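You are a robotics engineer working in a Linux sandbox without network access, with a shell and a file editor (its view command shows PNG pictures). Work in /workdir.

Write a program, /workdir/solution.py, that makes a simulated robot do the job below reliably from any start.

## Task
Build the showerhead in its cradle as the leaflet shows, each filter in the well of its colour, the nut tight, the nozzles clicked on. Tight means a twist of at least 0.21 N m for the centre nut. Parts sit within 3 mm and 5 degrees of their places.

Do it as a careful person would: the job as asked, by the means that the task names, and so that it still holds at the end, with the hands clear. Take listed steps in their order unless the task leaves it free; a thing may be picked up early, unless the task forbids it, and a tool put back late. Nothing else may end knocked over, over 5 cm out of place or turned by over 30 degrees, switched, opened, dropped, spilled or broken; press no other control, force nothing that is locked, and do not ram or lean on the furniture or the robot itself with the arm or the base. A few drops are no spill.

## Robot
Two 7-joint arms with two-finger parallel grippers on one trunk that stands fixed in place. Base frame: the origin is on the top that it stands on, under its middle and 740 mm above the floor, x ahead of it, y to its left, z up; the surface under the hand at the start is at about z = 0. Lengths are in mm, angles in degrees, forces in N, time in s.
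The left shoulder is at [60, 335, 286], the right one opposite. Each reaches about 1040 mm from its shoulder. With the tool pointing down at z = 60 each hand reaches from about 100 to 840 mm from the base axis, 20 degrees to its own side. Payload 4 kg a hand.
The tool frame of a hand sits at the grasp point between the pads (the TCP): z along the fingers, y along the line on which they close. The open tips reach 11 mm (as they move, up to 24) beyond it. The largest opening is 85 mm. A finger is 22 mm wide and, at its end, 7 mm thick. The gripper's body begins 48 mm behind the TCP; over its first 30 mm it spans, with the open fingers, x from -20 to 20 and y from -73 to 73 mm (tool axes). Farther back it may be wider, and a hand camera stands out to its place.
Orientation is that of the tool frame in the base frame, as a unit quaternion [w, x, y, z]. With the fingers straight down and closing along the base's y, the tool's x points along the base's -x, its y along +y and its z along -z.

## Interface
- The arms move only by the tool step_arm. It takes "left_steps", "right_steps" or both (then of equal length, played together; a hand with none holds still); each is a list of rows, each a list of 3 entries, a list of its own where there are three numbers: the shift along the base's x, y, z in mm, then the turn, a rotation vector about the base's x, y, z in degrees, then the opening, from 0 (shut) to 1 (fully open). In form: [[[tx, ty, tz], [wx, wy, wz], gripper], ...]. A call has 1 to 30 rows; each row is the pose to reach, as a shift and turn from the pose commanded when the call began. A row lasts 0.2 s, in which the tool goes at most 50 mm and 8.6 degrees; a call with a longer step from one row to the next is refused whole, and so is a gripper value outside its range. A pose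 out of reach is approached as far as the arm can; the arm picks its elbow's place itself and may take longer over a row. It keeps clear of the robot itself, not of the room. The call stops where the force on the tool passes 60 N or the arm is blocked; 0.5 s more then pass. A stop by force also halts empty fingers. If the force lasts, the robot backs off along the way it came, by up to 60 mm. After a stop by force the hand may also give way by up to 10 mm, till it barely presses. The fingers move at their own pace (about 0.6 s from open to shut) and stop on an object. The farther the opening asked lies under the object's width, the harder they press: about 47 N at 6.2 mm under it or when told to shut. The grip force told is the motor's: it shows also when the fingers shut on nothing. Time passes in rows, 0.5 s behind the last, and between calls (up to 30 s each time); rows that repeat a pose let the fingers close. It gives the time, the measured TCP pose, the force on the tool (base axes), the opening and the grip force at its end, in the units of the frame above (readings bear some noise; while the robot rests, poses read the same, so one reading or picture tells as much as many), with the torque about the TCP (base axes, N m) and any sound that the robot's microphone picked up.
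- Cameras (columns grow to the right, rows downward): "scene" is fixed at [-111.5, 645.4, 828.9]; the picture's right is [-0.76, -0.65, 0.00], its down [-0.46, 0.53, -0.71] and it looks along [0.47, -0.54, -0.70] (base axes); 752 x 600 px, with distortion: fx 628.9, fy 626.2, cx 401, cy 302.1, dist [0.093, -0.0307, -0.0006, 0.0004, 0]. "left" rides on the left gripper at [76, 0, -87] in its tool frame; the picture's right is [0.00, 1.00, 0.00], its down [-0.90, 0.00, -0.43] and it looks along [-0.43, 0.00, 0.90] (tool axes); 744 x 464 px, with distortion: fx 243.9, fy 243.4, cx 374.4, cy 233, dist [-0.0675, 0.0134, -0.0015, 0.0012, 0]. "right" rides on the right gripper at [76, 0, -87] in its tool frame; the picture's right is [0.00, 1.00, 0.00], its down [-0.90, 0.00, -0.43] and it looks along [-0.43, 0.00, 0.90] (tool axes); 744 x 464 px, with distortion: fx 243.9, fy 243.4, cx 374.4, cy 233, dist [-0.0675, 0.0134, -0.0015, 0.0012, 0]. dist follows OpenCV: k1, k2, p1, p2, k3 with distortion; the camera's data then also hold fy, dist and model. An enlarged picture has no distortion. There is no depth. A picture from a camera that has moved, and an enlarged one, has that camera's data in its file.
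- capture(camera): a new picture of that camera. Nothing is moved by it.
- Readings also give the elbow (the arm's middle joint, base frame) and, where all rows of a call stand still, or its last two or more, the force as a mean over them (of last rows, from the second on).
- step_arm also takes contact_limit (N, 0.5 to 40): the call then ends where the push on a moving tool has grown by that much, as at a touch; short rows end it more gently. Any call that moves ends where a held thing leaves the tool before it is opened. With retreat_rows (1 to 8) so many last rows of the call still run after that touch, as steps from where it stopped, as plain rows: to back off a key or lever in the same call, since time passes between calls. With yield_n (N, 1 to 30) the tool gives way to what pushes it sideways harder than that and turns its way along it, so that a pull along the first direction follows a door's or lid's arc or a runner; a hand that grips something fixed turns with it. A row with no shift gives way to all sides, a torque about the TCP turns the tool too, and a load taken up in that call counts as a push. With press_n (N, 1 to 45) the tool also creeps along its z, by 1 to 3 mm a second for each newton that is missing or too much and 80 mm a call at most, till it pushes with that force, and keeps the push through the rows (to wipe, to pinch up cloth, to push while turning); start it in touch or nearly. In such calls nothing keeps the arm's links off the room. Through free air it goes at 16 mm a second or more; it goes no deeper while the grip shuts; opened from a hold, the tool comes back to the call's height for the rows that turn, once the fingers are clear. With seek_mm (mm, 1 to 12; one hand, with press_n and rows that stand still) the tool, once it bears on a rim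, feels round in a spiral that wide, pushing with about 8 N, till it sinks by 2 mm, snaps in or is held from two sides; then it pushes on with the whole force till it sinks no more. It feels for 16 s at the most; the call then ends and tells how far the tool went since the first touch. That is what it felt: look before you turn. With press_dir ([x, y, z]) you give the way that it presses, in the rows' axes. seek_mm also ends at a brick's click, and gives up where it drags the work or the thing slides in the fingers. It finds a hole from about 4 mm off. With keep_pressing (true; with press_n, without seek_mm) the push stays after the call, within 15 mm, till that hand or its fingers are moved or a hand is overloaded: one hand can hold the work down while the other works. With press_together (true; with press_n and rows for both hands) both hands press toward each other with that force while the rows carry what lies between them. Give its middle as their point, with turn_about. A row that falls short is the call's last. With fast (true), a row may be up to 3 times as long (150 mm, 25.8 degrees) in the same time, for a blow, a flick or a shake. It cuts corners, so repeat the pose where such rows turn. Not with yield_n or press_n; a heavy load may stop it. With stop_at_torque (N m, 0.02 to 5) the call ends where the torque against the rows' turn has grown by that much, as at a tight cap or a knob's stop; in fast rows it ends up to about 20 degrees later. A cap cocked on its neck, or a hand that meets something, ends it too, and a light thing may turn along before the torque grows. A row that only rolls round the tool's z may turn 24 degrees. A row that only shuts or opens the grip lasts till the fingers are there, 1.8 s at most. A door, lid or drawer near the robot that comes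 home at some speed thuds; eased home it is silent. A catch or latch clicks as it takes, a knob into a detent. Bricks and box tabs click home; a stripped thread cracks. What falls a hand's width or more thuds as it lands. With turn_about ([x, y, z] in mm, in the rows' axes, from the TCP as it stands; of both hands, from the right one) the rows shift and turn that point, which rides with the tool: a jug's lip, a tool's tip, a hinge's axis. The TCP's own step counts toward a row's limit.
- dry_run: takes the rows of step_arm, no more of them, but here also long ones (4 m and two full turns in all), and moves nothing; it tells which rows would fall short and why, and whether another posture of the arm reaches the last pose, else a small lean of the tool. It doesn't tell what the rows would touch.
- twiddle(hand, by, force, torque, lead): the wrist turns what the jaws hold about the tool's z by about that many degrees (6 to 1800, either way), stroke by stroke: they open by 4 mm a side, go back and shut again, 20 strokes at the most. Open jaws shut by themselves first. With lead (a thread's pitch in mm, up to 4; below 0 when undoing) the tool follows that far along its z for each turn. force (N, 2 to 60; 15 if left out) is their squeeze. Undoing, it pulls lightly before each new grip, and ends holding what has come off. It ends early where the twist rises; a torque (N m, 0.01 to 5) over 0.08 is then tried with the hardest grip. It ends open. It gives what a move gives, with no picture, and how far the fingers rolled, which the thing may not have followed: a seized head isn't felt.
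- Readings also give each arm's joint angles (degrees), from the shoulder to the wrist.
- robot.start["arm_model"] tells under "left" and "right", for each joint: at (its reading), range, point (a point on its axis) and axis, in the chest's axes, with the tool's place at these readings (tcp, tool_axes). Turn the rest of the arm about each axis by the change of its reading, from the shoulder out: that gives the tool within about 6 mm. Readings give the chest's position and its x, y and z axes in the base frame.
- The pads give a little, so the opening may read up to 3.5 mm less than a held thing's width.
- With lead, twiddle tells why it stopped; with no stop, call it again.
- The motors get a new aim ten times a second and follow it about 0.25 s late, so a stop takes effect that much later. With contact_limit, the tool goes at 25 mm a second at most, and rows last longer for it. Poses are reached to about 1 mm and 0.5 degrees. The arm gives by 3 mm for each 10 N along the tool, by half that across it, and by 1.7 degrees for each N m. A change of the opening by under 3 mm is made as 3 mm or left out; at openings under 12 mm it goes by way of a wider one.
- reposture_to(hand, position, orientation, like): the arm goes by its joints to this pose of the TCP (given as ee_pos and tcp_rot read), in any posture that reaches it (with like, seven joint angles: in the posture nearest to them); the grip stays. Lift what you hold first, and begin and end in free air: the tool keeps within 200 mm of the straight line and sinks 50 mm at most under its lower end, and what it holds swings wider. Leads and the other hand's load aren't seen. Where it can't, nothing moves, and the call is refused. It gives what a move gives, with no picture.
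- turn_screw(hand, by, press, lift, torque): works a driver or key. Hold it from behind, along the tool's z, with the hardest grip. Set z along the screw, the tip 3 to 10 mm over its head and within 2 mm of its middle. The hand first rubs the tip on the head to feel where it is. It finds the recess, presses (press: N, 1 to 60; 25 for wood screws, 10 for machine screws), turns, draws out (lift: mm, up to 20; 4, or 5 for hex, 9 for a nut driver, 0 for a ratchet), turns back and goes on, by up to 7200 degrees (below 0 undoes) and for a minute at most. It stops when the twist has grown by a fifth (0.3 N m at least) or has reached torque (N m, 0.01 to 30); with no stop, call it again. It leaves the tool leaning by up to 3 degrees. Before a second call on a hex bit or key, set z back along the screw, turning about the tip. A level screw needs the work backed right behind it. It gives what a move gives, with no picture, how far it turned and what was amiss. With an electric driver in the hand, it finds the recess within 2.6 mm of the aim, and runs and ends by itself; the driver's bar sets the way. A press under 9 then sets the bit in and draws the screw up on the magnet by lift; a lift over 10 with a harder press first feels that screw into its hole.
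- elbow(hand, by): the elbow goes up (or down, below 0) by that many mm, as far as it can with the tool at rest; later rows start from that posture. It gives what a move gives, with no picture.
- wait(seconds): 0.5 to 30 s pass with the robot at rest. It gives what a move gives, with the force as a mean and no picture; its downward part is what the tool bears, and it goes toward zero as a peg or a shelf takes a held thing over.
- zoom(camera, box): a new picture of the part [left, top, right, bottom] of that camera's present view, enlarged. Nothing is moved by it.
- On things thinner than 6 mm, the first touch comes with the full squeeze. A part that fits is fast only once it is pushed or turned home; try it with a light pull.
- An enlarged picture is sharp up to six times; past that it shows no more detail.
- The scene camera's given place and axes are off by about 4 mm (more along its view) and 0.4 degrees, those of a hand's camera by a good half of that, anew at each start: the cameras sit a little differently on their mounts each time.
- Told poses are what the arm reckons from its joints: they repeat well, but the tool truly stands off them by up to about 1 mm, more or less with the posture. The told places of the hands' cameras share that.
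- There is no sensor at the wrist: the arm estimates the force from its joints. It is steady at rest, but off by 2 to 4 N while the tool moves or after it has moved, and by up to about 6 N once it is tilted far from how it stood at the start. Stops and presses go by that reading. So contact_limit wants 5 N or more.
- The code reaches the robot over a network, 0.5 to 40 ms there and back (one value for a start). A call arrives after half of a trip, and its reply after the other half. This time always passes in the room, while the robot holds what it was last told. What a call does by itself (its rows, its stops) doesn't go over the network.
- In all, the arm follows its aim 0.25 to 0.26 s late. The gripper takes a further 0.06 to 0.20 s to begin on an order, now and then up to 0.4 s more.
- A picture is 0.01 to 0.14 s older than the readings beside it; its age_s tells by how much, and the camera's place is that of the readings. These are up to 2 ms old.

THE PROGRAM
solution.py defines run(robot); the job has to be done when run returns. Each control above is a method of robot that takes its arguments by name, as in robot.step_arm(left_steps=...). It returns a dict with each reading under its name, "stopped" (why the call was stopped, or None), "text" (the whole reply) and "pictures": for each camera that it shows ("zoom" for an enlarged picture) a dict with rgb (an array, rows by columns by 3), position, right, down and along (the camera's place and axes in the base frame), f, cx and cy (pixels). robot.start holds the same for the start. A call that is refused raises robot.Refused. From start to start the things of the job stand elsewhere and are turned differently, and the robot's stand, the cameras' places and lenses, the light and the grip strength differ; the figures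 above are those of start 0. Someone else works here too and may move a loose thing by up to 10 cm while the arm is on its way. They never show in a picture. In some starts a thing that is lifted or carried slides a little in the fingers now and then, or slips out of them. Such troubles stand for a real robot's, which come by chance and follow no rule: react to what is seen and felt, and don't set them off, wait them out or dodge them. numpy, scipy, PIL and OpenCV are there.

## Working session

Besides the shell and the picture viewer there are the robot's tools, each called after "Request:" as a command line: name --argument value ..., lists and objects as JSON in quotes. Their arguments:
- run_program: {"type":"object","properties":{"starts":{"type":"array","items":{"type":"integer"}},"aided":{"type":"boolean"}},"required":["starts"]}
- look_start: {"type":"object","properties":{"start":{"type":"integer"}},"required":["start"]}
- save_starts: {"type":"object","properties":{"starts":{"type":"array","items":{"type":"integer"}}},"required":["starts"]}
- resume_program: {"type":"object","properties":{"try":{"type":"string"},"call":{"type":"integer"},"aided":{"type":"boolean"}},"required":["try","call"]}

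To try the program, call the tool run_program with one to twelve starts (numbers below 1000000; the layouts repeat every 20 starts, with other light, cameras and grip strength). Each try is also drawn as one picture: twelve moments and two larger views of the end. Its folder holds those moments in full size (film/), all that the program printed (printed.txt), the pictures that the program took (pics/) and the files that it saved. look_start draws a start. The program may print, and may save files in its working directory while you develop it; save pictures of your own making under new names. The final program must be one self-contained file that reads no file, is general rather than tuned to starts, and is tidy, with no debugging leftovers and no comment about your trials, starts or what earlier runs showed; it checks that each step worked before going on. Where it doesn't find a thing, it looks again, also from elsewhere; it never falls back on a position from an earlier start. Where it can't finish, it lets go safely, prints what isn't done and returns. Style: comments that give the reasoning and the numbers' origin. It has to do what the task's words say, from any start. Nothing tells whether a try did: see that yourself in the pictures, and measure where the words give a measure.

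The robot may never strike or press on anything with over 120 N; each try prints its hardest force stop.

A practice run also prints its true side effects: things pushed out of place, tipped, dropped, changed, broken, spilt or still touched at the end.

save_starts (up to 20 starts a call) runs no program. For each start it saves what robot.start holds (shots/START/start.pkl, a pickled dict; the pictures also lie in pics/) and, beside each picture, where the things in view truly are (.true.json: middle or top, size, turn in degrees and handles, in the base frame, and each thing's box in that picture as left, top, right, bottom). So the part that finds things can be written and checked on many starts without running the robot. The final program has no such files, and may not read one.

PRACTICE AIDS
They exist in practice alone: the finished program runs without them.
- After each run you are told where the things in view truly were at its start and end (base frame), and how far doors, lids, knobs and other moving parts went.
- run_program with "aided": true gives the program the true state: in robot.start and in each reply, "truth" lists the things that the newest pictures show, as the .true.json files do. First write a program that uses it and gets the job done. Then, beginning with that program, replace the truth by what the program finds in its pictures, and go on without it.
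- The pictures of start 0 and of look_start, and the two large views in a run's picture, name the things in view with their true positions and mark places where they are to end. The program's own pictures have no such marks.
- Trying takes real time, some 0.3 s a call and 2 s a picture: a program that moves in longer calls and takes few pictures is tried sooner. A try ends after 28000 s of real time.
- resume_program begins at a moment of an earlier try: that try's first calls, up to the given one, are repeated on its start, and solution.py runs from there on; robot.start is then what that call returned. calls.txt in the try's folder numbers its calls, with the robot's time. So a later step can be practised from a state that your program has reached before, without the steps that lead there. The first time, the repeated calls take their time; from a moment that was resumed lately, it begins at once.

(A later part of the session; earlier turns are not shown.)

```bash
cd /workdir/dev && cat src/3_vision.py src/4_finding.py
```

```text
# ---------------------------------------------------------------------------------- pictures

def tip_reach(opening):
    """How far the finger tips stand beyond the TCP: they swing on 57 mm links, 11 when open, 24 when shut."""
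    return min(24.0, float(np.sqrt(57.15 ** 2 - (opening / 2 - 5) ** 2)) - 32.1)


class Shot:
    """A picture with its camera. For a hand's camera also the tool's pose and the fingers' opening."""

    def __init__(self, picture, correction=Pose(), tool=None, opening=85.0):
        self.rgb = np.ascontiguousarray(picture["rgb"][..., :3], np.uint8)
        self.camera = told_camera(picture) @ correction
        self.focal = np.array([picture["f"], picture.get("fy", picture["f"])], float)
        self.centre = np.array([picture["cx"], picture["cy"]], float)
        self.distortion = picture.get("dist")
        self.size = np.array(self.rgb.shape[1::-1])
        self.tool, self.opening = tool, opening
        # In logarithms a contrast is the same in light and shade; the 25 keeps the grain of black down.
        self.tones = np.log(self.rgb.astype(np.float32) + 25)
        self._blurred = {}

    def project(self, points):
        local = self.camera.to_local(points)
        flat = local[..., :2] / np.maximum(local[..., 2:], 1.0)
        if self.distortion is not None:
            k1, k2, p1, p2, k3 = self.distortion
            x, y = flat[..., 0].clip(-3, 3), flat[..., 1].clip(-3, 3)
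            r2 = x * x + y * y
            radial = 1 + r2 * (k1 + r2 * (k2 + r2 * k3))
            flat = np.stack([x * radial + 2 * p1 * x * y + p2 * (r2 + 2 * x * x),
                             y * radial + 2 * p2 * x * y + p1 * (r2 + 2 * y * y)], -1)
        return flat * self.focal + self.centre

    def scale(self, point):
        """Pixels for a millimetre at that point."""
        return self.focal[0] / max(self.camera.to_local(point)[2], 20.0)

    def blurred(self, sigma):
        sigma = round(float(sigma), 1)
        if sigma not in self._blurred:
            self._blurred[sigma] = cv2.GaussianBlur(self.tones, (0, 0), sigma)
        return self._blurred[sigma]

    def shows(self, points):
        """Which points lie in the frame and not behind the camera's own gripper."""
        pixels = self.project(points)
        seen = ((pixels > 3) & (pixels < self.size - 4)).all(-1)
        if self.tool is None:
            return seen
        eye, local = self.tool.to_local(self.camera.at), self.tool.to_local(points)
        half, tip = self.opening / 2, tip_reach(self.opening)
        # Where the line of sight crosses planes of the tool's x, it must miss pads, links and palm.
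        for x in (28.0, 19.0, 11.0, 0.0, -11.0):
            share = (eye[0] - x) / np.maximum(eye[0] - local[..., 0], 1e-6)
            y = abs(eye[1] + share * (local[..., 1] - eye[1]))
            z = eye[2] + share * (local[..., 2] - eye[2])
            blocked = z < -53
            if abs(x) < 20:
                blocked |= (z < tip - 34) & (y > np.interp(z, [-70, tip - 44], [5, half - 2]))
            if abs(x) < 12:
                blocked |= (z < tip + 0.5) & (y > half - 0.4) & (y < half + 15)
            seen &= ~(blocked & (share < 1))
        return seen

    def normals(self, points, tangents):
        """The pixels of edge points, and the unit vectors across the edges there."""
        pixels = self.project(points)
        along = unit(self.project(points + 0.01 * tangents) - pixels)
        return pixels, along[..., ::-1] * [1, -1]


def told_camera(picture):
    axes = np.stack([picture["right"], picture["down"], picture["along"]], 1)
    return Pose(picture["position"], Rotation.from_matrix(axes).as_matrix())


def sample(image, pixels):
    """The image at fractional pixels; the array of pixels may have any shape."""
    flat = pixels.reshape(-1, 2).astype(np.float32)
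    padded = np.resize(flat, (len(flat) // 1024 + 1, 1024, 2))  # remap limits the sides of its map
    values = cv2.remap(image, padded, None, cv2.INTER_LINEAR, borderMode=cv2.BORDER_REPLICATE)
    return values.reshape((-1,) + image.shape[2:])[:len(flat)].reshape(pixels.shape[:-1] + image.shape[2:])


# ------------------------------------------------------------------------ fitting shapes to edges

# A fit's slack: how far the pose may be off along and about the three axes.
LEVEL = [9, 9, 3, 0.3, 0.3, 30]  # for something that rests on a level face
ANYHOW = [9, 9, 9, 9, 9, 30]


@dataclass
class Fit:
    pose: Pose
    quality: float  # the share of the shape's visible edges that the picture bears out


def best_of(fits):
    return max(fits, key=lambda fit: fit.quality)


def edge_scores(shot, points, tangents, shifts, sigma):
    """For each shift of the edge points, how well they lie on the picture's edges (0 to 1)."""
    _, across = shot.normals(points, tangents)
    pixels = shot.project(points + shifts[:, None])
    image, step = shot.blurred(0.6 * sigma), 1.3 * sigma * across
    side = step[:, ::-1] * [1, -1]
    contrast = norm(sample(image, pixels + step) - sample(image, pixels - step))
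    contrast -= norm(sample(image, pixels + side) - sample(image, pixels - side))
    return np.tanh(contrast.clip(0) / 0.25).mean(1)


def nearest_edges(shot, points, tangents, reach):
    """The picture's edge across each point, within reach pixels: its place, normal and trust (0 to 1)."""
    pixels, across = shot.normals(points, tangents)
    offsets = span(reach + 1.5, 0.5)
    line = pixels[:, None] + offsets[:, None] * across[:, None]
    side = (across[:, ::-1] * [1, -1])[:, None]
    tones = sum(sample(shot.blurred(1.0), line + k * side) for k in (-2, 0, 2)) / 3
    slope = norm(tones[:, 4:] - tones[:, :-4])
    before, here, after, offsets = slope[:, :-2], slope[:, 1:-1], slope[:, 2:], offsets[3:-3]
    peaks = here * ((here >= before) & (here > after))
    best = np.arange(len(points)), (np.sqrt(peaks) * np.exp(-(offsets / reach) ** 2)).argmax(1)
    bend = np.minimum(before[best] - 2 * here[best] + after[best], -1e-6)
    offset = offsets[best[1]] + (0.25 * (before[best] - after[best]) / bend).clip(-0.5, 0.5)
    return pixels + offset[:, None] * across, across, ((peaks[best] - 0.02) / 0.06).clip(0, 1)


def settle(shot, points, tangents, pose, pivot, slack, reach, axes=np.eye(3)):
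    """Moves a pose until its edge points lie on the picture's edges (robust Gauss-Newton)."""
    pivot, change = pose.to_world(pivot), np.zeros(6)
    prior = np.diag(1 / np.square(slack))
    for pixels_out in (reach, reach, 0.7 * reach, 0.5 * reach, 0.35 * reach, 0, 0):
        pixels_out = max(pixels_out, 2.0)
        world = pose.to_world(points)
        found, across, trust = nearest_edges(shot, world, tangents @ pose.axes.T, pixels_out)
        pixels = shot.project(world)
        miss = ((found - pixels) * across).sum(1)
        motions = list(axes.T) + [np.radians(np.cross(axis, world - pivot)) for axis in axes.T]
        rates = np.stack([((shot.project(world + 0.01 * m) - pixels) * across).sum(1) / 0.01 for m in motions], 1)
        step = np.zeros(6)
        for _ in range(3):
            # Neighbouring points err alike, so each counts as a tenth of a one-pixel reading.
            weights = 0.1 * trust / (1 + ((miss - rates @ step) / (0.35 * pixels_out)) ** 2)
            step = np.linalg.solve(rates.T @ (weights[:, None] * rates) + prior,
                                   rates.T @ (weights * miss) - prior @ change)
        pose = pose.turned(turn(*axes @ step[3:]), pivot).shifted(axes @ step[:3])
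        pivot, change = pivot + axes @ step[:3], change + step
    return Fit(pose, float(np.mean(trust / (1 + ((miss - rates @ step) / 1.3) ** 4))))


def in_sight(shot, points, others):
    """Which points the picture shows: neither the gripper nor one of the other (shape, pose) pairs hides them."""
    seen = shot.shows(points)
    for other, place in others:
        seen[seen] = ~other.hides(place.to_local(points[seen]), place.to_local(shot.camera.at))
    return seen


def visible_edges(shot, shape, pose, with_marks, others=()):
    """Points and tangents, in the shape's frame, of the edges that the picture should show."""
    points, tangents = shape.edges(pose.to_local(shot.camera.at), with_marks)
    seen = in_sight(shot, pose.to_world(points), others)
    return points[seen], tangents[seen]


def best_shifts(shot, shape, poses, shifts, grain, others=()):
    """Each pose at the best of the shifts, which lie about grain mm apart; the best pose first."""
    ranked = []
    for pose in poses:
        points, tangents = visible_edges(shot, shape, pose, False, others)
        if len(points) < 30:
            ranked.append((-1.0, pose))
            continue
        thin = slice(None, None, len(points) // 250 + 1)
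        sigma = max(1.0, 0.55 * grain * shot.scale(poses[0].at))
        scores = edge_scores(shot, pose.to_world(points[thin]), tangents[thin] @ pose.axes.T, shifts, sigma)
        ranked.append((scores.max(), pose.shifted(shifts[scores.argmax()])))
    return [pose for _, pose in sorted(ranked, key=lambda entry: -entry[0])]


def best_spin(shot, shape, pose, reach, others):
    """Turns a shape about its own axis until its marks fall on spots darker than their surroundings."""
    poses = [pose @ Pose(axes=turn(z=angle)) for angle in span(min(reach, shape.period / 2), 0.5)]
    marks, scale = np.array([candidate.to_world(shape.marks) for candidate in poses]), shot.scale(pose.at)
    darkness = sample(shot.blurred(2 * scale) - shot.blurred(0.5 * scale), shot.project(marks)).sum(-1)
    return poses[(darkness.clip(0, 1) * in_sight(shot, marks, others)).sum(1).argmax()]


def fit_shape(shot, shape, poses, shifts, slack, others=(), axes=np.eye(3)):
    """Finds a shape near one of the poses: a search over the shifts, a finer one, then least squares."""
    pose = best_shifts(shot, shape, poses, shifts @ axes.T, 1.2, others)[0]
    sight = unit(pose.to_world(shape.middle) - shot.camera.at)
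    sideways = unit(np.cross(sight, shot.camera.axes[:, 1]))
    fine = grid(span(1.2, 0.3), span(1.2, 0.3)) @ [sideways, np.cross(sight, sideways)]
    for with_marks in (False, True):
        if with_marks and len(shape.marks):
            pose = best_spin(shot, shape, pose, slack[5], others)
        points, tangents = visible_edges(shot, shape, pose, with_marks, others)
        if len(points) < 30:
            return Fit(pose, 0.0)
        # A little nearer or farther, one edge of a chamfer passes for the other, so several distances are tried.
        fits, scale = [], shot.scale(pose.at)
        for nudges in (fine + depth * sight for depth in span(min(slack[2], 3), 1.5)):
            scores = edge_scores(shot, pose.to_world(points), tangents @ pose.axes.T, nudges, max(1.0, 0.17 * scale))
            start = pose.shifted(nudges[scores.argmax()])
            fits.append(settle(shot, points, tangents, start, shape.middle, slack, 0.55 * scale, axes))
        pose = best_of(fits).pose
    return best_of(fits)


def pad_edges(opening):
    """Straight edges of the two open pads in the tool frame: 22 mm wide, 37 mm long, 1.9 mm of rubber on 5 of metal."""
    face, tip = opening / 2, tip_reach(opening) + 0.15
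    root = tip - 37
    lines = [((-10.8, face, root + 3), (-10.8, face, tip - 6)), ((-6, face, tip), (6, face, tip)),
             ((10.65, face + 1.87, root + 3), (10.65, face + 1.87, tip - 6)),
             ((10.65, face + 6.95, root + 3), (10.65, face + 6.95, tip - 6)),
             ((10.65, face + 2.6, root), (10.65, face + 6.2, root))]
    lines = [np.array(line) * [1, side, 1] for line in lines for side in (1, -1)]
    return (np.concatenate([np.linspace(a, b, 16) for a, b in lines]),
            np.concatenate([np.tile(unit(b - a), (16, 1)) for a, b in lines]))


def fit_pads(shot):
    """Where the picture shows the tool to be, by its pads."""
    points, tangents = pad_edges(shot.opening)
    pose = shot.tool
    for reach, grain in ((9, 1.0), (1.5, 0.3)):  # a camera may sit several mm off its mount
        shifts = grid(*[span(reach, grain)] * 3) @ shot.camera.axes.T
        sigma = max(1.0, 0.55 * grain * shot.scale(pose.at))
        pose = pose.shifted(shifts[edge_scores(shot, pose.to_world(points), tangents @ pose.axes.T, shifts, sigma).argmax()])
    return settle(shot, points, tangents, pose, UP * 5, [5, 5, 5, 0.2, 0.2, 0.2], 3)



# --------------------------------------------------------------------- finding things in wide pictures

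class Overview:
    """A wide picture, laid flat on the table, with the table's own colour learnt from it."""
    CELL = 2.5

    def __init__(self, shot):
        self.shot = shot
        self.foot = shot.camera.at * [1, 1, 0]
        self.reach = 1.4 * shot.camera.at[2]  # beyond 55 degrees from the vertical, things hide each other
        spots = self.foot + grid(span(self.reach, 8), span(self.reach, 8), [0])
        tones = sample(shot.blurred(1.0), shot.project(spots[shot.shows(spots)]))
        # The top is reddish brown, unlike the walls and the leaflet: begin with the redder spots' median.
        redness = tones[:, 0] - tones[:, 1]
        away = norm(tones - np.median(tones[redness >= np.percentile(redness, 40)], 0))
        wood = away <= np.percentile(away, 40)
        for _ in range(4):
            self.wood = tones[wood].mean(0)
            spread = np.cov(tones[wood].T) + 0.012 ** 2 * np.eye(3) + 0.1 ** 2  # with grain, and shade
            self.whiten = np.linalg.cholesky(np.linalg.inv(spread)).astype(np.float32)
            wood = norm((tones - self.wood) @ self.whiten) < 2.8
        self.strangeness = norm((shot.blurred(1.0) - self.wood) @ self.whiten)  # in standard deviations

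    def sees_table(self, points):
        """Through which points the camera sees a patch of bare table."""
        bare = cv2.morphologyEx((self.strangeness < 3).astype(np.uint8), cv2.MORPH_OPEN, np.ones((9, 9), np.uint8))
        return (sample(bare * 255, self.shot.project(points)) > 250) & self.shot.shows(points)

    def falls_on(self, spots, parts):
        """For which spots the line of sight passes through one of the parts."""
        sights, hit = unit(spots - self.shot.camera.at), np.zeros(spots.shape[:-1], bool)
        for part in parts:
            hit |= norm(np.cross(part.middle - spots, sights)) < part.kind.shape.radius + 3
        return hit

    def blobs(self, radius, height, known):
        """Spots of about that radius that differ from their surroundings nearly all round, the plainest first.

        The known parts are painted out, or they would outshine a pale neighbour.
        """
        cell = self.CELL * (1 if radius < 20 else 2)
        line = span(self.reach + 3 * radius, cell)
        spots = (self.foot + grid(line, line, [height])).reshape(len(line), len(line), 3)
        pixels, seen = self.shot.project(spots), self.shot.shows(spots)
        colour = (sample(self.shot.tones, pixels) - self.wood) @ self.whiten
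        colour /= np.maximum(norm(colour) / 8, 1)[..., None]  # or a gaudy small thing passes for a large one
        # Chrome mirrors the table, so its mean colour is little apart; its mean strangeness still is.
        flat = np.dstack([colour, 1.5 * (sample(self.strangeness, pixels).clip(1.5, 5) - 1.5)])
        flat[self.falls_on(spots, known)] = 0
        inside, outside = (cv2.GaussianBlur(flat, (0, 0), sigma / cell) for sigma in (0.45 * radius, 0.25 * radius))
        steps = [np.round(polar((1.3 * radius + 14) / cell, angle)[:2]).astype(int) for angle in range(0, 360, 30)]
        contrasts = np.array([inside - np.roll(outside, step, (0, 1)) for step in steps])
        # Taken along their mean direction, so that an edge, which lies between its two sides, scores nothing.
        score = np.sort((contrasts * unit(contrasts.mean(0))).sum(-1), 0)[1:4].mean(0) * seen
        window = np.ones((2 * int(0.8 * radius / cell) + 1,) * 2, np.uint8)
        peak = (score == cv2.dilate(score, window)) & (cv2.erode(seen.astype(np.uint8), window) > 0)
        peak &= (score > 3) & (norm((spots - self.foot)[..., :2]) < self.reach)
        return spots[peak][np.argsort(-score[peak])]


def colour_name(shot, points):
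    """The kit's colours lie far enough apart for fixed limits, whatever a camera's cast."""
    red, green, blue = np.median(sample(shot.tones, shot.project(points)), 0)
    if blue - green > 0.12:
        return "blue"
    if green - red > 0.12:
        return "teal" if blue - green > -0.25 else "green"
    if red - green > 0.3:
        return "orange"
    return "black" if green < np.log(25 + 108) else "white"


def part_colour(shot, shape, pose, others=()):
    """The colour of a small part's wall and the rims of its ends."""
    rings = [(shape.radius - 1.5, 0), (shape.radius - 1.5, shape.height), (shape.radius, shape.height / 2)]
    points = pose.to_world([polar(r, angle, z) for r, z in rings for angle in range(0, 360, 10)])
    seen = in_sight(shot, points, [(shape, pose), *others])
    return colour_name(shot, points[seen]) if seen.any() else None


def recognise(shot, shape, colours, spot, tilts, floors, others):
    """Fits a shape of one of the colours to a blob, at one of the tilts (any way round) on one of the floors."""
    rise = (shot.camera.at - spot) / (shot.camera.at - spot)[2]  # along the line of sight, for each mm of height
    large, level = shape.radius > 20, len(floors) == 1 and all(tilt % 90 == 0 for tilt in tilts)
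    poses = []
    for tilt in tilts:
        if large and tilt > 45:  # a disc's edge would fit any straight line, and its plain back any circle
            continue
        across, along = abs(np.sin(np.radians(tilt))), abs(np.cos(np.radians(tilt)))
        middle = spot + rise * (np.mean(floors) + shape.radius * across + shape.height / 2 * along - spot[2])
        ways = np.arange(0, 90, 7.5) if shape is BODY else np.linspace(0, 360, int(23 * across) + 1, endpoint=False)
        poses += [Pose(middle, turn(z=way) @ turn(y=tilt)) @ Pose(-shape.middle) for way in ways]
    reach, grain = (27, 3.0) if large else (14, 2.0)  # how far a blob's middle may be from the thing's
    frame = np.array([[1, 0, 0], [0, 1, 0], rise])
    shifts = grid(span(reach, grain), span(reach, grain), floors - np.mean(floors)) @ frame
    fine = grid(span(grain, 1), span(grain, 1), [0] if level else span(9, 3)) @ frame
    guesses = (pose for pose in best_shifts(shot, shape, poses, shifts, grain)
               if not colours or part_colour(shot, shape, pose) in colours)
    fits = [Fit(poses[0], 0.0)]
    for pose in itertools.islice(guesses, 3 if level and 0 in tilts else 10):
        nudges = grid([0], [0], span(6, 3) if len(poses) > 2 else [0]) if level else grid(*[span(7, 7)] * 3)
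        nudged = [pose.turned(turn(*nudge), pose.to_world(shape.middle)) for nudge in nudges]
        pose = best_shifts(shot, shape, nudged, fine, 1.2)[0]
        fit = fit_shape(shot, shape, [pose], fine, [9, 9, 0.7, *LEVEL[3:]] if level else ANYHOW, others)
        # A sliver that looks out from behind something else fits any edge, so it counts for less.
        seen, whole = (len(visible_edges(shot, shape, fit.pose, False, each)[0]) for each in (others, ()))
        fits.append(Fit(fit.pose, fit.quality * min(1, seen / (0.6 * whole + 1))))
    return best_of(fits)
```

```bash
cd /workdir/dev && cat src/5_arm.py src/6_room.py
```

```text
# -------------------------------------------------------------------------------------- arms

FULL_OPENING = 85.0
TOOL_DOWN = np.diag([1.0, -1.0, -1.0])
# A hand camera's right, down and along in the tool frame: it looks 25.5 degrees in toward the fingers.
CAMERA_AXES = turn(y=-25.48) @ turn(z=90)
SIDEWAYS_GIVE = 0.15  # mm for each newton across the tool (the robot's data)
WRIST_LENGTH = 310.0  # from the TCP back to the wrist's middle (arm model)
# Shoulder to wrist: links of 421 and 314 mm with the elbow bent by 2 to 145 degrees, less a margin.
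WRIST_RANGE = (252.0, 722.0)


def tool_axes(heading, lean=0.0):
    """Fingers down, the camera toward the heading; with a lean the hand tips toward its camera."""
    return turn(z=heading) @ turn(y=lean) @ TOOL_DOWN


def heading_of(tool):
    return bearing(tool.axes[:, 1]) + 90


class Arm:
    """One arm with its gripper and camera, moved by absolute poses."""

    def __init__(self, robot, side):
        self.robot, self.side, self.reply = robot, side, robot.start
        chest = Pose(robot.start["chest position"], np.transpose(robot.start["chest axes"]))
        model = robot.start["arm_model"][side]
        self.shoulder = chest.to_world(model["point"][1])
        # The arms are mirror images: their last joints count opposite ways round.
        self.sense = np.sign(np.subtract(model["point"][6], model["tcp"]) @ model["axis"][6])
        self.aim = self.measured()  # the pose last commanded, which the rows of a call count from
        self.opening = FULL_OPENING
        self.mount = Pose(self.aim.to_local(robot.start["pictures"][side]["position"]), CAMERA_AXES)
        self.correction = Pose()  # from the camera's told pose to its true one
        self.calibrated = False
        self.part, self.grip = None, None  # what it holds, and that part's pose in the tool frame
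        # High up in front of its own shoulder, the hand is out of the other's way and far from any wall.
        self.rest = Pose(self.shoulder * [1, 1.15, 0] + [195, 0, 330], tool_axes(0))

    def read(self, name):
        return self.reply[f"{self.side}_{name}"]

    def measured(self):
        w, x, y, z = self.read("tcp_rot")
        return Pose(self.read("ee_pos"), Rotation.from_quat([x, y, z, w]).as_matrix())

    # Pictures

    def shot(self, picture):
        tool = told_camera(picture) @ self.mount.inverse()
        return Shot(picture, self.correction, tool, self.read("width"))

    def look(self):
        return self.shot(self.robot.capture(camera=self.side)["pictures"][self.side])

    def zoom(self, point, radius):
        """An enlarged picture of the ball of that radius round the point."""
        view = self.shot(self.robot.start["pictures"][self.side])
        view.camera = self.measured() @ self.mount @ self.correction
        pixels = view.project(point + radius * unit(grid(*[(-1, 0, 1)] * 3)))
        half = np.minimum(max(1 / 6, *(np.ptp(pixels, axis=0) / view.size)), 1) * view.size / 2  # sharp to 6 times
        middle = np.clip((pixels.min(0) + pixels.max(0)) / 2, half, view.size - half)
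        box = [int(round(value)) for value in (*(middle - half), *(middle + half))]
        return self.shot(self.robot.zoom(camera=self.side, box=box)["pictures"]["zoom"])

    def calibrate(self):
        """Finds how the camera truly sits, from where it sees the open pads."""
        shot = self.shot(self.robot.zoom(camera=self.side, box=self._pad_box())["pictures"]["zoom"])
        fit = fit_pads(shot)
        self.calibrated = fit.quality > 0.6
        if self.calibrated:
            self.correction = shot.camera.inverse() @ shot.tool @ fit.pose.inverse() @ shot.camera

    def _pad_box(self):
        view = self.shot(self.robot.start["pictures"][self.side])
        pixels = view.project(view.tool.to_world(pad_edges(FULL_OPENING)[0]))
        corners = np.clip([pixels.min(0) - 30, pixels.max(0) + 30], 0, view.size)
        return [int(value) for value in corners.ravel()]

    # Paths

    def stretch(self, tool):
        """The way from the shoulder to the wrist."""
        return tool.to_world(-UP * WRIST_LENGTH) - self.shoulder

    def twist(self, tool):
        """The hand's heading against the way the arm points; the last joint is in its middle at 0."""
        return wrap(heading_of(tool) - bearing(self.stretch(tool)))

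    def in_range(self, tool):
        return WRIST_RANGE[0] < norm(self.stretch(tool)) < WRIST_RANGE[1]

    def path(self, goals, step=40.0):
        """Poses one row apart through the goals; the hand turns the way that keeps its last joint in range."""
        poses, here = [], self.aim
        last_joint = self.sense * self.read("joint angles")[6]
        twist = last_joint + wrap(self.twist(here) - last_joint)
        for goal in goals:
            if goal is not goals[-1] and norm(goal.at - here.at) < 0.1 and np.allclose(goal.axes, here.axes):
                continue
            swing = wrap(heading_of(goal) - heading_of(here))
            new_twist = twist + swing + wrap(self.twist(goal) - twist - swing)
            if abs(new_twist) > 185 and abs(new_twist) > abs(twist) - 5 and (abs(swing) > 5 or abs(new_twist) > 215):
                swing, new_twist = (angle - 360 * np.sign(new_twist) for angle in (swing, new_twist))
            rest = turn_vector((turn(z=swing) @ here.axes).T @ goal.axes)
            # Downward at 80 mm/s at most, a blow stays under 120 N although the stop at 60 N comes 0.25 s late.
            count = int(max(norm(goal.at - here.at) / step, (here.at - goal.at)[2] / 16, np.hypot(swing, norm(rest)) / 7.5)) + 1
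            for share in np.arange(1, count + 1) / count:
                poses.append(Pose(here.at + share * (goal.at - here.at),
                                  turn(z=share * swing) @ here.axes @ turn(*(share * rest))))
            here, twist = goal, new_twist
        return poses

    def rows(self, poses):
        rows, last = [], np.zeros(3)
        for pose in poses:
            vector = turn_vector(pose.axes @ self.aim.axes.T)
            last = min((vector + 360 * k * unit(vector) for k in (-1, 0, 1)), key=lambda v: norm(v - last))
            rows.append([(pose.at - self.aim.at).tolist(), last.tolist(), self.opening / FULL_OPENING])
        return rows

    def reaches(self, poses):
        thinned = poses[::-(len(poses) // 30 + 1)][::-1]
        try:
            return "fall short" not in self.robot.dry_run(**{f"{self.side}_steps": self.rows(thinned)})["text"]
        except self.robot.Refused:
            return False

    # Motion

    def play(self, poses, pushing=False, **options):
        """One call of step_arm. Returns why it was stopped, if it was."""
        self.reply = self.robot.step_arm(**{f"{self.side}_steps": self.rows(poses)}, **options)
        self.aim = poses[-1]
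        # A stop or a row out of reach leaves the command where the hand is; a mere push on the hand does not.
        if self.reply["stopped"] or not (pushing or self.is_at(self.aim, 3, 1.5) or norm(self.read("wrist_force")) > 9):
            self.aim = self.measured()
        return self.reply["stopped"]

    def is_at(self, pose, distance, angle):
        now = self.measured()
        return norm(now.at - pose.at) < distance and norm(turn_vector(now.axes @ pose.axes.T)) < angle

    def follow(self, poses):
        """Moves through free air; anything that stops the hand or keeps it short is a setback."""
        for piece in np.array_split(poses, (len(poses) + 21) // 22):  # 22 rows turn by less than half a turn
            stopped = self.play(piece)
            if stopped or not self.is_at(piece[-1], 8, 4):
                raise Setback(stopped or f"the {self.side} arm fell short")
            # Readings scatter round the commanded pose, so leaning toward them takes out any drift.
            now = self.measured()
            drift = turn(*(0.25 * turn_vector(now.axes @ self.aim.axes.T)))
            self.aim = Pose(self.aim.at + 0.25 * (now.at - self.aim.at), drift @ self.aim.axes)

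    def journey(self, poses):
        """Follows a long path. The elbow swings out as the hand leans, where a wall may be, so it is raised again."""
        way = [self.aim, *poses]
        for piece in np.array_split(poses, 1 + len(poses) // 6 * any(pose.tilt < 170 for pose in poses)):
            sideways = unit(np.cross(self.stretch(self.aim), UP))
            if abs((self.read("elbow") - self.shoulder) @ sideways) > 110:
                with contextlib.suppress(self.robot.Refused):
                    self.reply = self.robot.elbow(hand=self.side, by=200)
            try:
                self.follow(piece)
            except Setback:
                if not self.reply["stopped"]:  # where the arm gets no farther, the way it came is the sure way out
                    apart = [self.measured().inverse() @ pose for pose in way]
                    reached = np.argmin([norm(each.at) + 3 * norm(turn_vector(each.axes)) for each in apart])
                    self.follow(self.path([way[reached]]) + way[:reached][::-1])
                raise

    def is_wound_up(self):
        """Leaning the hand can leave the shoulder or the wrist half a turn round, near the ends of their joints."""
        joints = np.abs(self.read("joint angles"))
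        return joints[0] > 150 or joints[4] > 100

    def reposture(self):
        """Takes the plain posture for the present pose: upper arm upright, only the elbow and the wrist bent."""
        x, y, z, w = Rotation.from_matrix(self.aim.axes).as_quat()
        with contextlib.suppress(self.robot.Refused):
            self.reply = self.robot.reposture_to(hand=self.side, position=self.aim.at.tolist(),
                                                 orientation=[w, x, y, z], like=[0, 0, 0, 125, 0, 50, 0])
        self.aim = self.measured()

    def move(self, *goals, step=40.0):
        self.follow(self.path(goals, step))

    def touch(self, goal, force, step=3.0):
        """Moves toward the goal until the push has grown by the force. Tells whether it has."""
        start, way = self.aim.at, unit(goal.at - self.aim.at)
        stopped = self.play(self.path([goal], max(step, norm(goal.at - start) / 28)), contact_limit=force)
        if stopped and "row's line" in self.reply["text"]:  # the command stays on the line, as far as the hand got
            self.aim = Pose(start + way * ((self.aim.at - start) @ way), goal.axes)
        return bool(stopped)

    def press(self, goal, force, wring=0.0):
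        """Pushes straight down until the hand is at the goal, the push is that hard, or a snap is heard.

        The arm gives sideways too, by up to a third of what it gives along the push, and that would
        cock a part. So it goes in short steps and steers back onto the goal's line after each.
        With each step it turns to and fro by the wring, so that friction cannot hold the part on a chamfer.
        """
        unloaded, last = np.array(self.read("wrist_force")), self.measured()
        for sense in (1, -1) * 20:
            now, push = self.measured(), self.read("wrist_force") - unloaded
            if push[2] > force or now.at[2] < goal.at[2]:
                break
            step = 2.5 + 0.7 * (last.at[2] - now.at[2]) * (5 < push[2] < 25)  # longer while the part slides along
            aside = 0.8 * (goal.at - now.at + SIDEWAYS_GIVE * push) * [1, 1, 0]
            pose = Pose(self.aim.at + aside - UP * step, turn(z=sense * wring) @ goal.axes)
            if self.play([*self.path([pose]), pose, pose][:3], pushing=True) or self.reply.get("heard"):
                break
            last = now
        self.play([Pose(self.measured().at, self.aim.axes)] * 2)

    def twist_on(self, torque):
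        """Turns what is between the fingers by a few degrees, up to that torque, and lets go. Returns the torque it bore.

        The reading wanders by 0.2 N m as the joints move, but hardly as the fingers open: that drop is the measure.
        """
        def felt(pose):
            self.play([pose] * 3, pushing=True)
            return self.read("torque")[2]

        opening = self.opening
        self.set_opening(0)
        unloaded = loaded = felt(self.aim)
        for _ in range(10):
            if loaded - unloaded < torque:
                loaded = felt(self.aim @ Pose(axes=turn(z=0.7)))
        self.set_opening(opening)
        return loaded - felt(self.aim)

    def set_opening(self, opening):
        self.opening = float(opening)
        self.play([self.aim, self.aim])

    def close_on(self, kind, width):
        """Grips a part that is so wide, or less once the pads have turned it. Tells whether it is between them."""
        if kind.soft:
            self.feel_for(min(width, kind.shape.height))
        else:
            self.set_opening(0)
        least = min(kind.width, kind.shape.height)
        return self.read("grasp_force") > 0.85 and least - 3.5 < self.read("width") < width + 3.5

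    def feel_for(self, width):
        """The rubber goes oval from about 1.5 N on, and an opening is only good to a millimetre, so it is tried out."""
        opening = width - 0.6
        for _ in range(14):
            if self.opening < opening + 4:  # the gripper makes no change under 3 mm
                self.set_opening(opening + 5)
            self.set_opening(opening)
            if 0.85 < self.read("grasp_force") < 2.2:
                break
            opening += 0.4 if self.read("grasp_force") > 1 else -0.4

    def holds(self):
        """Whether the fingers are still stopped by the part."""
        if self.part is None:
            return False
        return self.read("grasp_force") > 0.35 if self.part.kind.soft else self.read("width") > 10

# ----------------------------------------------------------------------------- what is where

def block(low, high, step):
    """Points that fill a box."""
    return grid(*[np.linspace(a, b, int(np.ceil((b - a) / step)) + 1) for a, b in zip(low, high)])


def column(foot, radius, low, high, step=15):
    """Points on the wall of an upright cylinder."""
    return np.array([foot + polar(radius, angle, z) for angle in range(0, 360, 10) for z in range(low, high + 1, step)])


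def hand_boxes(opening):
    """The hand as rounded boxes in the tool frame: their middles, half sizes and radii. The pads come first."""
    half, tip = opening / 2, tip_reach(opening)
    one_side = [((-11, half, tip - 20), (11, half + 7, 24)), ((-11, half, tip - 40), (11, half + 14, tip - 20)),
                ((-20, 0.7 * half, tip - 60), (20, min(half + 36, 73), tip - 40)), ((-20, 0, -95), (20, 73, tip - 60))]
    boxes = [(np.array(corners) * [1, side, 1], 0) for corners in one_side for side in (1, -1)]
    boxes += [(((0, 0, -330), (0, 0, -105)), 47),  # palm and wrist
              (((-68, -28, -115), (0, 28, -75)), 0),  # the gripper's cable box
              (((0, -45, -175), (102, 45, -75)), 0)]  # camera
    corners = np.array([corners for corners, _ in boxes], float)
    return corners.mean(1), np.ptp(corners, axis=1) / 2, np.array([radius for _, radius in boxes])


# The cradle in the body's frame: a tray with 12 mm walls, the handle between its pegs, and the post's shaft.
CRADLE_LOW, CRADLE_HIGH, CRADLE_FLOOR, CRADLE_TOP = np.array([-68.0, -68.0]), np.array([218.0, 68.0]), 12.0, 27.0
CRADLE = block((*CRADLE_LOW, CRADLE_TOP), (*CRADLE_HIGH, CRADLE_TOP), 4)
CRADLE = CRADLE[((CRADLE[:, :2] < CRADLE_LOW + 12.5) | (CRADLE[:, :2] > CRADLE_HIGH - 12.5)).any(1)]
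CRADLE = np.concatenate([CRADLE, CRADLE - 15 * UP, block((55, -13, 26), (204, 13, 38), 5),
                         block((145, -23, 36), (155, 23, 36), 4), column(np.zeros(3), 6, 18, 72, 4)])


class Room:
    """The parts found so far, the body in its cradle, and the ground that the hands may be over."""
    CELL = 5.0

    def __init__(self, shoulders):
        self.parts, self.body = [], None
        self.cells = block((-250, -900, 0), (1000, 900, 0), self.CELL).reshape(251, 361, 3)
        feet = [shoulder * [1, 1, 0] for shoulder in shoulders]
        # The robot's own ground is known: two arm bases, wider at the shoulders, and the mast between them.
        self.free = np.hypot(self.cells[..., 0] - feet[0][0], (abs(self.cells[..., 1]) - abs(feet[0][1])).clip(0)) < 200
        self.robot = np.concatenate([column(foot, 49, 0, 700) for foot in feet] + [column(foot, 72, 220, 340) for foot in feet]
                                    + [column(np.zeros(3), 52, 0, 90), block((-110, -28, 85), (77, 28, 107), 8)])
        self.blocked, self.tall = ~self.free, np.zeros((0, 3))
        self.on_table = list(feet)  # all between these spots is table, for it has no bays

    def in_cradle(self, points, margin=0.0):
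        if self.body is None:
            return np.zeros(np.shape(points)[:-1], bool)
        local = self.body.to_local(points)[..., :2]
        return ((local > CRADLE_LOW - margin) & (local < CRADLE_HIGH + margin)).all(-1)

    def stands(self, part):
        """Whether the part stands upright on the table."""
        return part.pose.tilt < 3 and part.pose.at[2] < 2.5

    def is_free(self, point):
        index = np.round((point - self.cells[0, 0])[:2] / self.CELL).astype(int)
        return (index >= 0).all() and (index < self.blocked.shape).all() and not self.blocked[tuple(index)]

    def loose(self, kind=None):
        return [part for part in self.parts if kind in (None, part.kind) and not part.seated]

    def lacking(self):
        return [kind for kind in KINDS if sum(part.kind is kind for part in self.parts) < kind.count]

    def add(self, part):
        """Notes a part; one more than the kit holds means that an earlier one has been moved."""
        if part.kind not in self.lacking():
            if not self.loose(part.kind):
                return
            self.parts.remove(min(self.loose(part.kind), key=lambda old: norm(old.middle - part.middle)))
        self.parts.append(part)
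        self.on_table.append(part.middle)
        self.free |= norm((self.cells - part.middle)[..., :2]) < part.kind.shape.radius + 10

    def has_space_for(self, part):
        """A fit that cuts into the table, the cradle's floor or another thing is a false one."""
        shape = part.kind.shape
        floor = CRADLE_FLOOR if self.in_cradle(part.middle, -12) else 0
        known = any(old.kind.shape is shape and norm(old.middle - part.middle) < 8 for old in self.parts)
        return (not known and part.pose.to_world(shape.points)[:, 2].min() > floor - 4
                and shape.distances(part.pose.to_local(self.obstacles(tall=False))).min() > -4)

    def forget(self, part):
        if part in self.parts:
            self.parts.remove(part)

    def carve(self, view):
        """Ground where no picture has shown bare table may hold something tall: the leaflet, a box, a wall."""
        self.free |= view.sees_table(self.cells) | view.sees_table(self.cells + 25 * UP) | self.in_cradle(self.cells, 15)
        square = np.ones((3, 3), np.uint8)
        _, labels, stats, _ = cv2.connectedComponentsWithStats(cv2.morphologyEx(np.uint8(~self.free), cv2.MORPH_OPEN, square))
        self.blocked = (labels > 0) & (stats[labels, cv2.CC_STAT_AREA] * self.CELL ** 2 > 3000)  # larger than a small part
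        outline = self.cells[self.blocked & (cv2.erode(np.uint8(self.blocked), square) == 0)]
        self.tall = np.concatenate([outline[level % 2::2] + UP * (5 + 20 * level) for level in range(24)])

    def solids(self, near, without=None):
        """The (shape, pose) pairs that may hide something near that point."""
        pairs = [(part.kind.shape, part.pose) for part in self.parts if part is not without]
        pairs += [(BODY, self.body)] if self.body else []
        return [(shape, pose) for shape, pose in pairs if norm((pose.at - near)[:2]) < shape.radius + 70]

    def obstacles(self, without=None, tall=True):
        points = [self.robot, self.tall] if tall else [self.robot]
        points += [part.pose.to_world(part.kind.shape.points[::2]) for part in self.parts if part is not without]
        if self.body:
            points += [self.body.to_world(BODY.points), self.body.to_world(CRADLE)]
        return np.concatenate(points)


def clearance(obstacles, tool, opening, shape=None, grip=None):
    """How far the hand, with a shape held at that grip, stays from the obstacle points and the table; 20 at most."""
    middles, halves, radii = hand_boxes(opening)
    centres, extents = tool.to_world(middles), halves @ abs(tool.axes.T) + radii[:, None]
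    gap = min(20.0, (centres - extents)[2:, 2].min())  # the pads are meant to come close to the table
    low, high = (centres - extents).min(0) - [40, 40, 50], (centres + extents).max(0) + 40
    local = tool.to_local(obstacles[((obstacles > low) & (obstacles < high)).all(1)])
    beyond = abs(local[:, None] - middles) - halves
    gap = (norm(beyond.clip(0)) + beyond.max(-1).clip(None, 0) - radii).min(initial=gap)
    if shape:
        gap = shape.distances(grip.to_local(local)).min(initial=gap)
    return gap
```

```bash
cd /workdir/dev && sed -n 1,240p src/7_handling.py
```

```text
# ----------------------------------------------------------------- searching, taking and carrying

LOOK_BACK = 45.0  # how far the hand stands off a part for a close look: the tips then clear the tallest part
PAD_CORNER = 9.5  # a slanting pad's rounded corner dips by this much times the sine
ANY_HOLD = 60.0  # the cost of a pinch that only serves to move a part elsewhere


@dataclass(eq=False)
class Pinch:
    """Ways to hold a part that differ only by a turn about one axis."""
    cost: float
    tips: list  # poses: the finger tips' place with the tool's axes


@dataclass
class Option:
    """A way to do something: the hand travels to the first pose and must then reach the others."""
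    cost: float
    arm: Arm
    poses: list
    opening: float
    pinch: Pinch = None


def pinches(kind, pose):
    """The ways to hold a part that lies so, the best first. After any but the straight one it is set down once more."""
    shape, upside_down = kind.shape, bool(pose.tilt > 125)
    level = turn(z=bearing(pose.axes[:, 2]) * (pose.tilt > 3))
    own = level @ turn(y=pose.tilt * (pose.tilt > 3))

    def all_round(at, axes, tips):
        return [Pose(at, axes @ turn(z=angle)) @ tips for angle in range(0, 360, 15)]

    # Taken at 45 degrees one way and set down at 45 the other, a part makes a quarter turn.
    leans = (45, -45) if upside_down and not kind.two_ended else (0, 15, -15, 25, -25, 35, -35, 45, -45)
    ends = [Pose(), shape.turned_over(Pose())]
    for lean, end in itertools.product(leans, ends if kind.two_ended else [ends[upside_down]]):
        height = max(kind.tips, kind.ledge + 1.5 + PAD_CORNER * abs(np.sin(np.radians(lean))))
        tips = end @ Pose(UP * height, tool_axes(0, lean))
        yield Pinch(20 + 0.3 * abs(lean) if lean else 0, all_round(pose.at, own, tips))
    if not kind.ledge:  # any hold about its middle will do to get a small part out of a corner
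        middle = pose.to_world(shape.middle)
        depths = (5, 9 - (pose.to_world(shape.points) - middle)[:, 2].max())  # past its middle, or just by its top
        for depth, aside, lean in itertools.product(depths, (0, 6, -6), (0, 15, -15, 30, -30, 45, -45)):
            tips = Pose(axes=tool_axes(0, lean)) @ Pose([aside, 0, depth])
            yield Pinch(ANY_HOLD + abs(aside) + 15 * (depth < 5), all_round(middle, level, tips))


def width_across(kind, pose, tool):
    """How wide the part is between the fingers: a disc at its hub, anything else at its widest."""
    return kind.width if kind.ledge else float(np.ptp(pose.to_world(kind.shape.points) @ tool.axes[:, 1]))


class Handler:
    """Finds loose parts, takes them, carries them and sets them down."""

    def __init__(self, robot):
        self.robot = robot
        self.arms = [Arm(robot, side) for side in ("left", "right")]
        self.arm = self.arms[0]  # the one at work; the other one rests
        self.room = Room([arm.shoulder for arm in self.arms])
        self.mishaps = []  # options that were cut short
        self.lost_at = None  # where a part was when it was last missed

    # Getting about

    def route(self, arm, poses, opening, margin=12):
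        """Rows to the first pose: up, across and down, as low as is clear, so that a part that slips falls little."""
        load = (arm.part.kind.shape, arm.grip) if arm.part else ()
        obstacles, start, goal = self.room.obstacles(arm.part), arm.aim, poses[0]

        def raised(tool, height):
            return tool.shifted(UP * max(0, height - tool.at[2]))

        def gap(*tools):
            return min(clearance(obstacles, tool, opening, *load) for tool in tools)

        def is_clear(tool):
            """By the margin, unless the end that it is over is tighter, or a tall thing stands that near an end."""
            ends = [end for end in (start, goal) if norm((tool.at - end.at)[:2]) < (15 if short else 0.5)]
            return gap(tool) >= min(margin, aloft - 1.5, *(gap(end) - 1.5 for end in ends))

        short = bool(norm((goal.at - start.at)[:2]) < 15 and gap(start) > 3)
        aloft = gap(*(raised(end, 200) for end in (start, goal)))
        # Whatever hangs lowest passes over the tallest loose part (35 mm), wherever that may have been moved.
        hangs = [end.at[2] - (end @ arm.grip).to_world(load[0].points)[:, 2].min() for end in (start, goal) if load]
        levels = np.arange(max([24, *hangs]) + 46, 345, 30)
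        heights = [(0, 0)] * short + [(levels[0], level) for level in levels[1:4] if load and start.at[2] < levels[0]]
        heights = sorted(heights + [(level, level) for level in levels], key=sum)
        refusals = 0
        for detour, (leaving, arriving) in itertools.product((None, 0, 120), heights):
            first, last = raised(start, leaving), raised(goal, arriving)
            goals = [first, last, goal]
            if detour is not None:  # the hand turns only from halfway on, which lies that much farther from the trunk
                halfway = (first.at + last.at) / 2
                goals.insert(1, Pose(halfway + detour * unit((halfway - arm.shoulder) * [1, 1, 0]), first.axes))
            rows = arm.path(goals)
            if all(map(is_clear, arm.path(goals, 20))):
                if arm.reaches(rows + poses[1:]):
                    return rows
                refusals += 1
                if refusals > 8:
                    break
        return None

    def travel(self, arm, goal):
        rows = self.route(arm, [goal], arm.opening) or self.route(arm, [goal], arm.opening, 3)
        if rows is None:
            raise Setback(f"no clear way for the {arm.side} hand")
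        arm.journey(rows)

    def take_turn(self, arm):
        """Sends the other arm to its rest."""
        for other in self.arms:
            if other is not arm and not other.is_at(other.rest, 20, 10):
                self.travel(other, other.rest)
        self.arm = arm

    def unwind(self, arm):
        """Straightens a wound-up arm where there is room for the hand to swing out by 200 mm."""
        def space(tool):
            return norm(self.room.tall - tool.at).min()

        if arm.is_wound_up():
            # Low and near the shoulder the wrist is bent little, so it is turned over with little swing.
            tool = max((Pose(arm.shoulder * [1, 1, 0] + polar(270, heading, 200), tool_axes(heading))
                        for heading in span(60, 20)), key=space)
            if space(tool) > 260:
                with contextlib.suppress(Setback):
                    self.travel(arm, tool)
                    arm.reposture()

    @contextlib.contextmanager
    def noting_mishaps(self, option):
        """After a setback, another way of doing the same thing is preferred."""
        try:
            yield
        except Setback:
            if option.arm.part is None or option.arm.holds():  # a slip is not the way's fault
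                self.mishaps.append(option)
            raise

    def begin_best(self, options, what):
        """Travels to the first pose of the cheapest option that the arm can carry out."""
        for option, mishap in itertools.product(options, self.mishaps):
            apart = option.poses[-1].inverse() @ mishap.poses[-1]
            option.cost += 25 * (option.arm is mishap.arm and norm(apart.at) < 30 and norm(turn_vector(apart.axes)) < 35)
        for _ in range(min(len(options), 20)):
            option = min(options, key=lambda each: each.cost)
            self.take_turn(option.arm)
            rows = self.route(option.arm, option.poses, option.opening)
            if rows is not None:
                option.arm.opening = option.opening
                with self.noting_mishaps(option):
                    option.arm.journey(rows)
                return option
            for other in options:  # its likes will probably fail too
                other.cost += 8 * (other.arm is option.arm and other.pinch is option.pinch)
            option.cost = np.inf
        raise Setback(f"no hand can get to {what}")

    # Searching

    def survey(self):
        """Looks over the table from where the hands start and from in front of the trunk, where nothing can stand."""
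        for arm in self.arms:
            self.look_over(arm)
        for arm in sorted(self.arms, key=lambda each: abs(each.aim.at[1])):
            arm.move(Pose([*arm.aim.at[:2], 335], arm.aim.axes), arm.rest)
        for arm in self.arms:
            arm.move(Pose(arm.rest.at * [1, 0.35, 1], arm.rest.axes))
            self.look_over(arm)
            arm.move(arm.rest)
            self.look_over(arm)
        self.search(lambda: self.room.body and not self.room.lacking())

    def look_over(self, arm, thorough=False):
        """One wide picture: forgets parts that are gone, names the blobs that are new, and notes the free ground."""
        if not arm.calibrated and arm.opening == FULL_OPENING:
            arm.calibrate()
        room, view = self.room, Overview(arm.look())
        for part in room.loose():
            bare = view.sees_table(part.middle + grid(span(4, 4), span(4, 4), [0])).all()
            near = view.shot.shows(part.middle) and norm((part.middle - view.foot)[:2]) < 0.8 * view.reach
            # Chrome can pass for bare table, and a lost part may have rolled into another one's place.
            if (bare or thorough and near) and self.look_closely(arm, part) is None:
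                room.forget(part)
        if thorough and room.body and norm((view.foot - room.body.at)[:2]) < 170:
            self.look_into_bowl(arm)
        for radius, height in ((50, 20), (12, 12)):
            for spot in sorted(view.blobs(radius, height, room.loose()), key=lambda each: bool(room.in_cradle(each))):
                shapes = {kind.shape for kind in room.lacking()} | (set() if room.body else {BODY})
                shapes = [shape for shape in shapes if (shape.radius > 20) == (radius > 20)]
                around = view.sees_table(np.array([spot + polar(2 * radius + 12, way) for way in range(0, 360, 15)]))
                # Table all round tells a part from its drawing on the leaflet.
                likely = thorough if room.in_cradle(spot) else around.mean() > (0.1 if thorough else 0.25)
                known = [part for part in room.parts if not (part.seated and part.kind.ledge)]
                if shapes and likely and not view.falls_on(spot, known):
                    self.identify(arm, spot, shapes, thorough)
        room.carve(view)

    def look_into_bowl(self, arm):
        """Among wells or spigots a fallen part makes no blob, so the whole bowl is gone over, 28 mm at a time."""
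        room = self.room
        level = max([27, *(part.pose.at[2] + part.kind.ledge for part in room.parts if part.seated and part.kind.ledge)])
        for spot in room.body.to_world(sorted(grid(span(28, 28), span(28, 28), [level + 10]), key=norm)):
            shapes = [kind.shape for kind in room.lacking() if not kind.ledge]
            if shapes:
                self.identify(arm, spot, set(shapes), True)

    def identify(self, arm, spot, shapes, thorough):
        """Enlarges a spot and notes what lies there: standing, or if need be lying, or at any tilt."""
        room = self.room
        shot, others = arm.zoom(spot, max(shape.radius for shape in shapes) + 25), room.solids(spot)
        raised = room.in_cradle(spot, 10)  # it may then lie anywhere from the cradle's floor to the spigots' tops
        trials = [((0, 180), [0]), ((90,), [0])] if not room.in_cradle(spot) else []
        if thorough:
            trials.append((range(0, 181, 18), np.arange(0, 73, 18) if raised else [0]))
        for tilts, floors in trials:
            fits = {shape: recognise(shot, shape, {kind.colour for kind in KINDS if kind.shape is shape} - {None},
                                     spot, (0,) if shape is BODY else tilts, floors, others)
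                    for shape in shapes if shape.radius < 20 or 0 in tilts}
            for shape, fit in sorted(fits.items(), key=lambda entry: -entry[1].quality):
                # Few edges can meet the picture's by chance; of a large shape's many, some are always too faint.
                if fit.quality < (0.7 if shape.radius < 20 else 0.55):
                    continue
                if shape is BODY:
                    room.body = self.along_handle(arm, fit.pose)
                    return True
                colour = part_colour(shot, shape, fit.pose, others)
                for kind in KINDS:
                    part = Part(kind, shape.turned_over(fit.pose) if kind.two_ended and fit.pose.tilt > 90 else fit.pose)
                    if kind.shape is shape and kind.colour in (None, colour) and room.has_space_for(part):
                        room.add(part)
                        return True
        return False

    def along_handle(self, arm, bowl):
        """The wells give the bowl's turn to a quarter; the cradle's long walls tell which quarter."""
```

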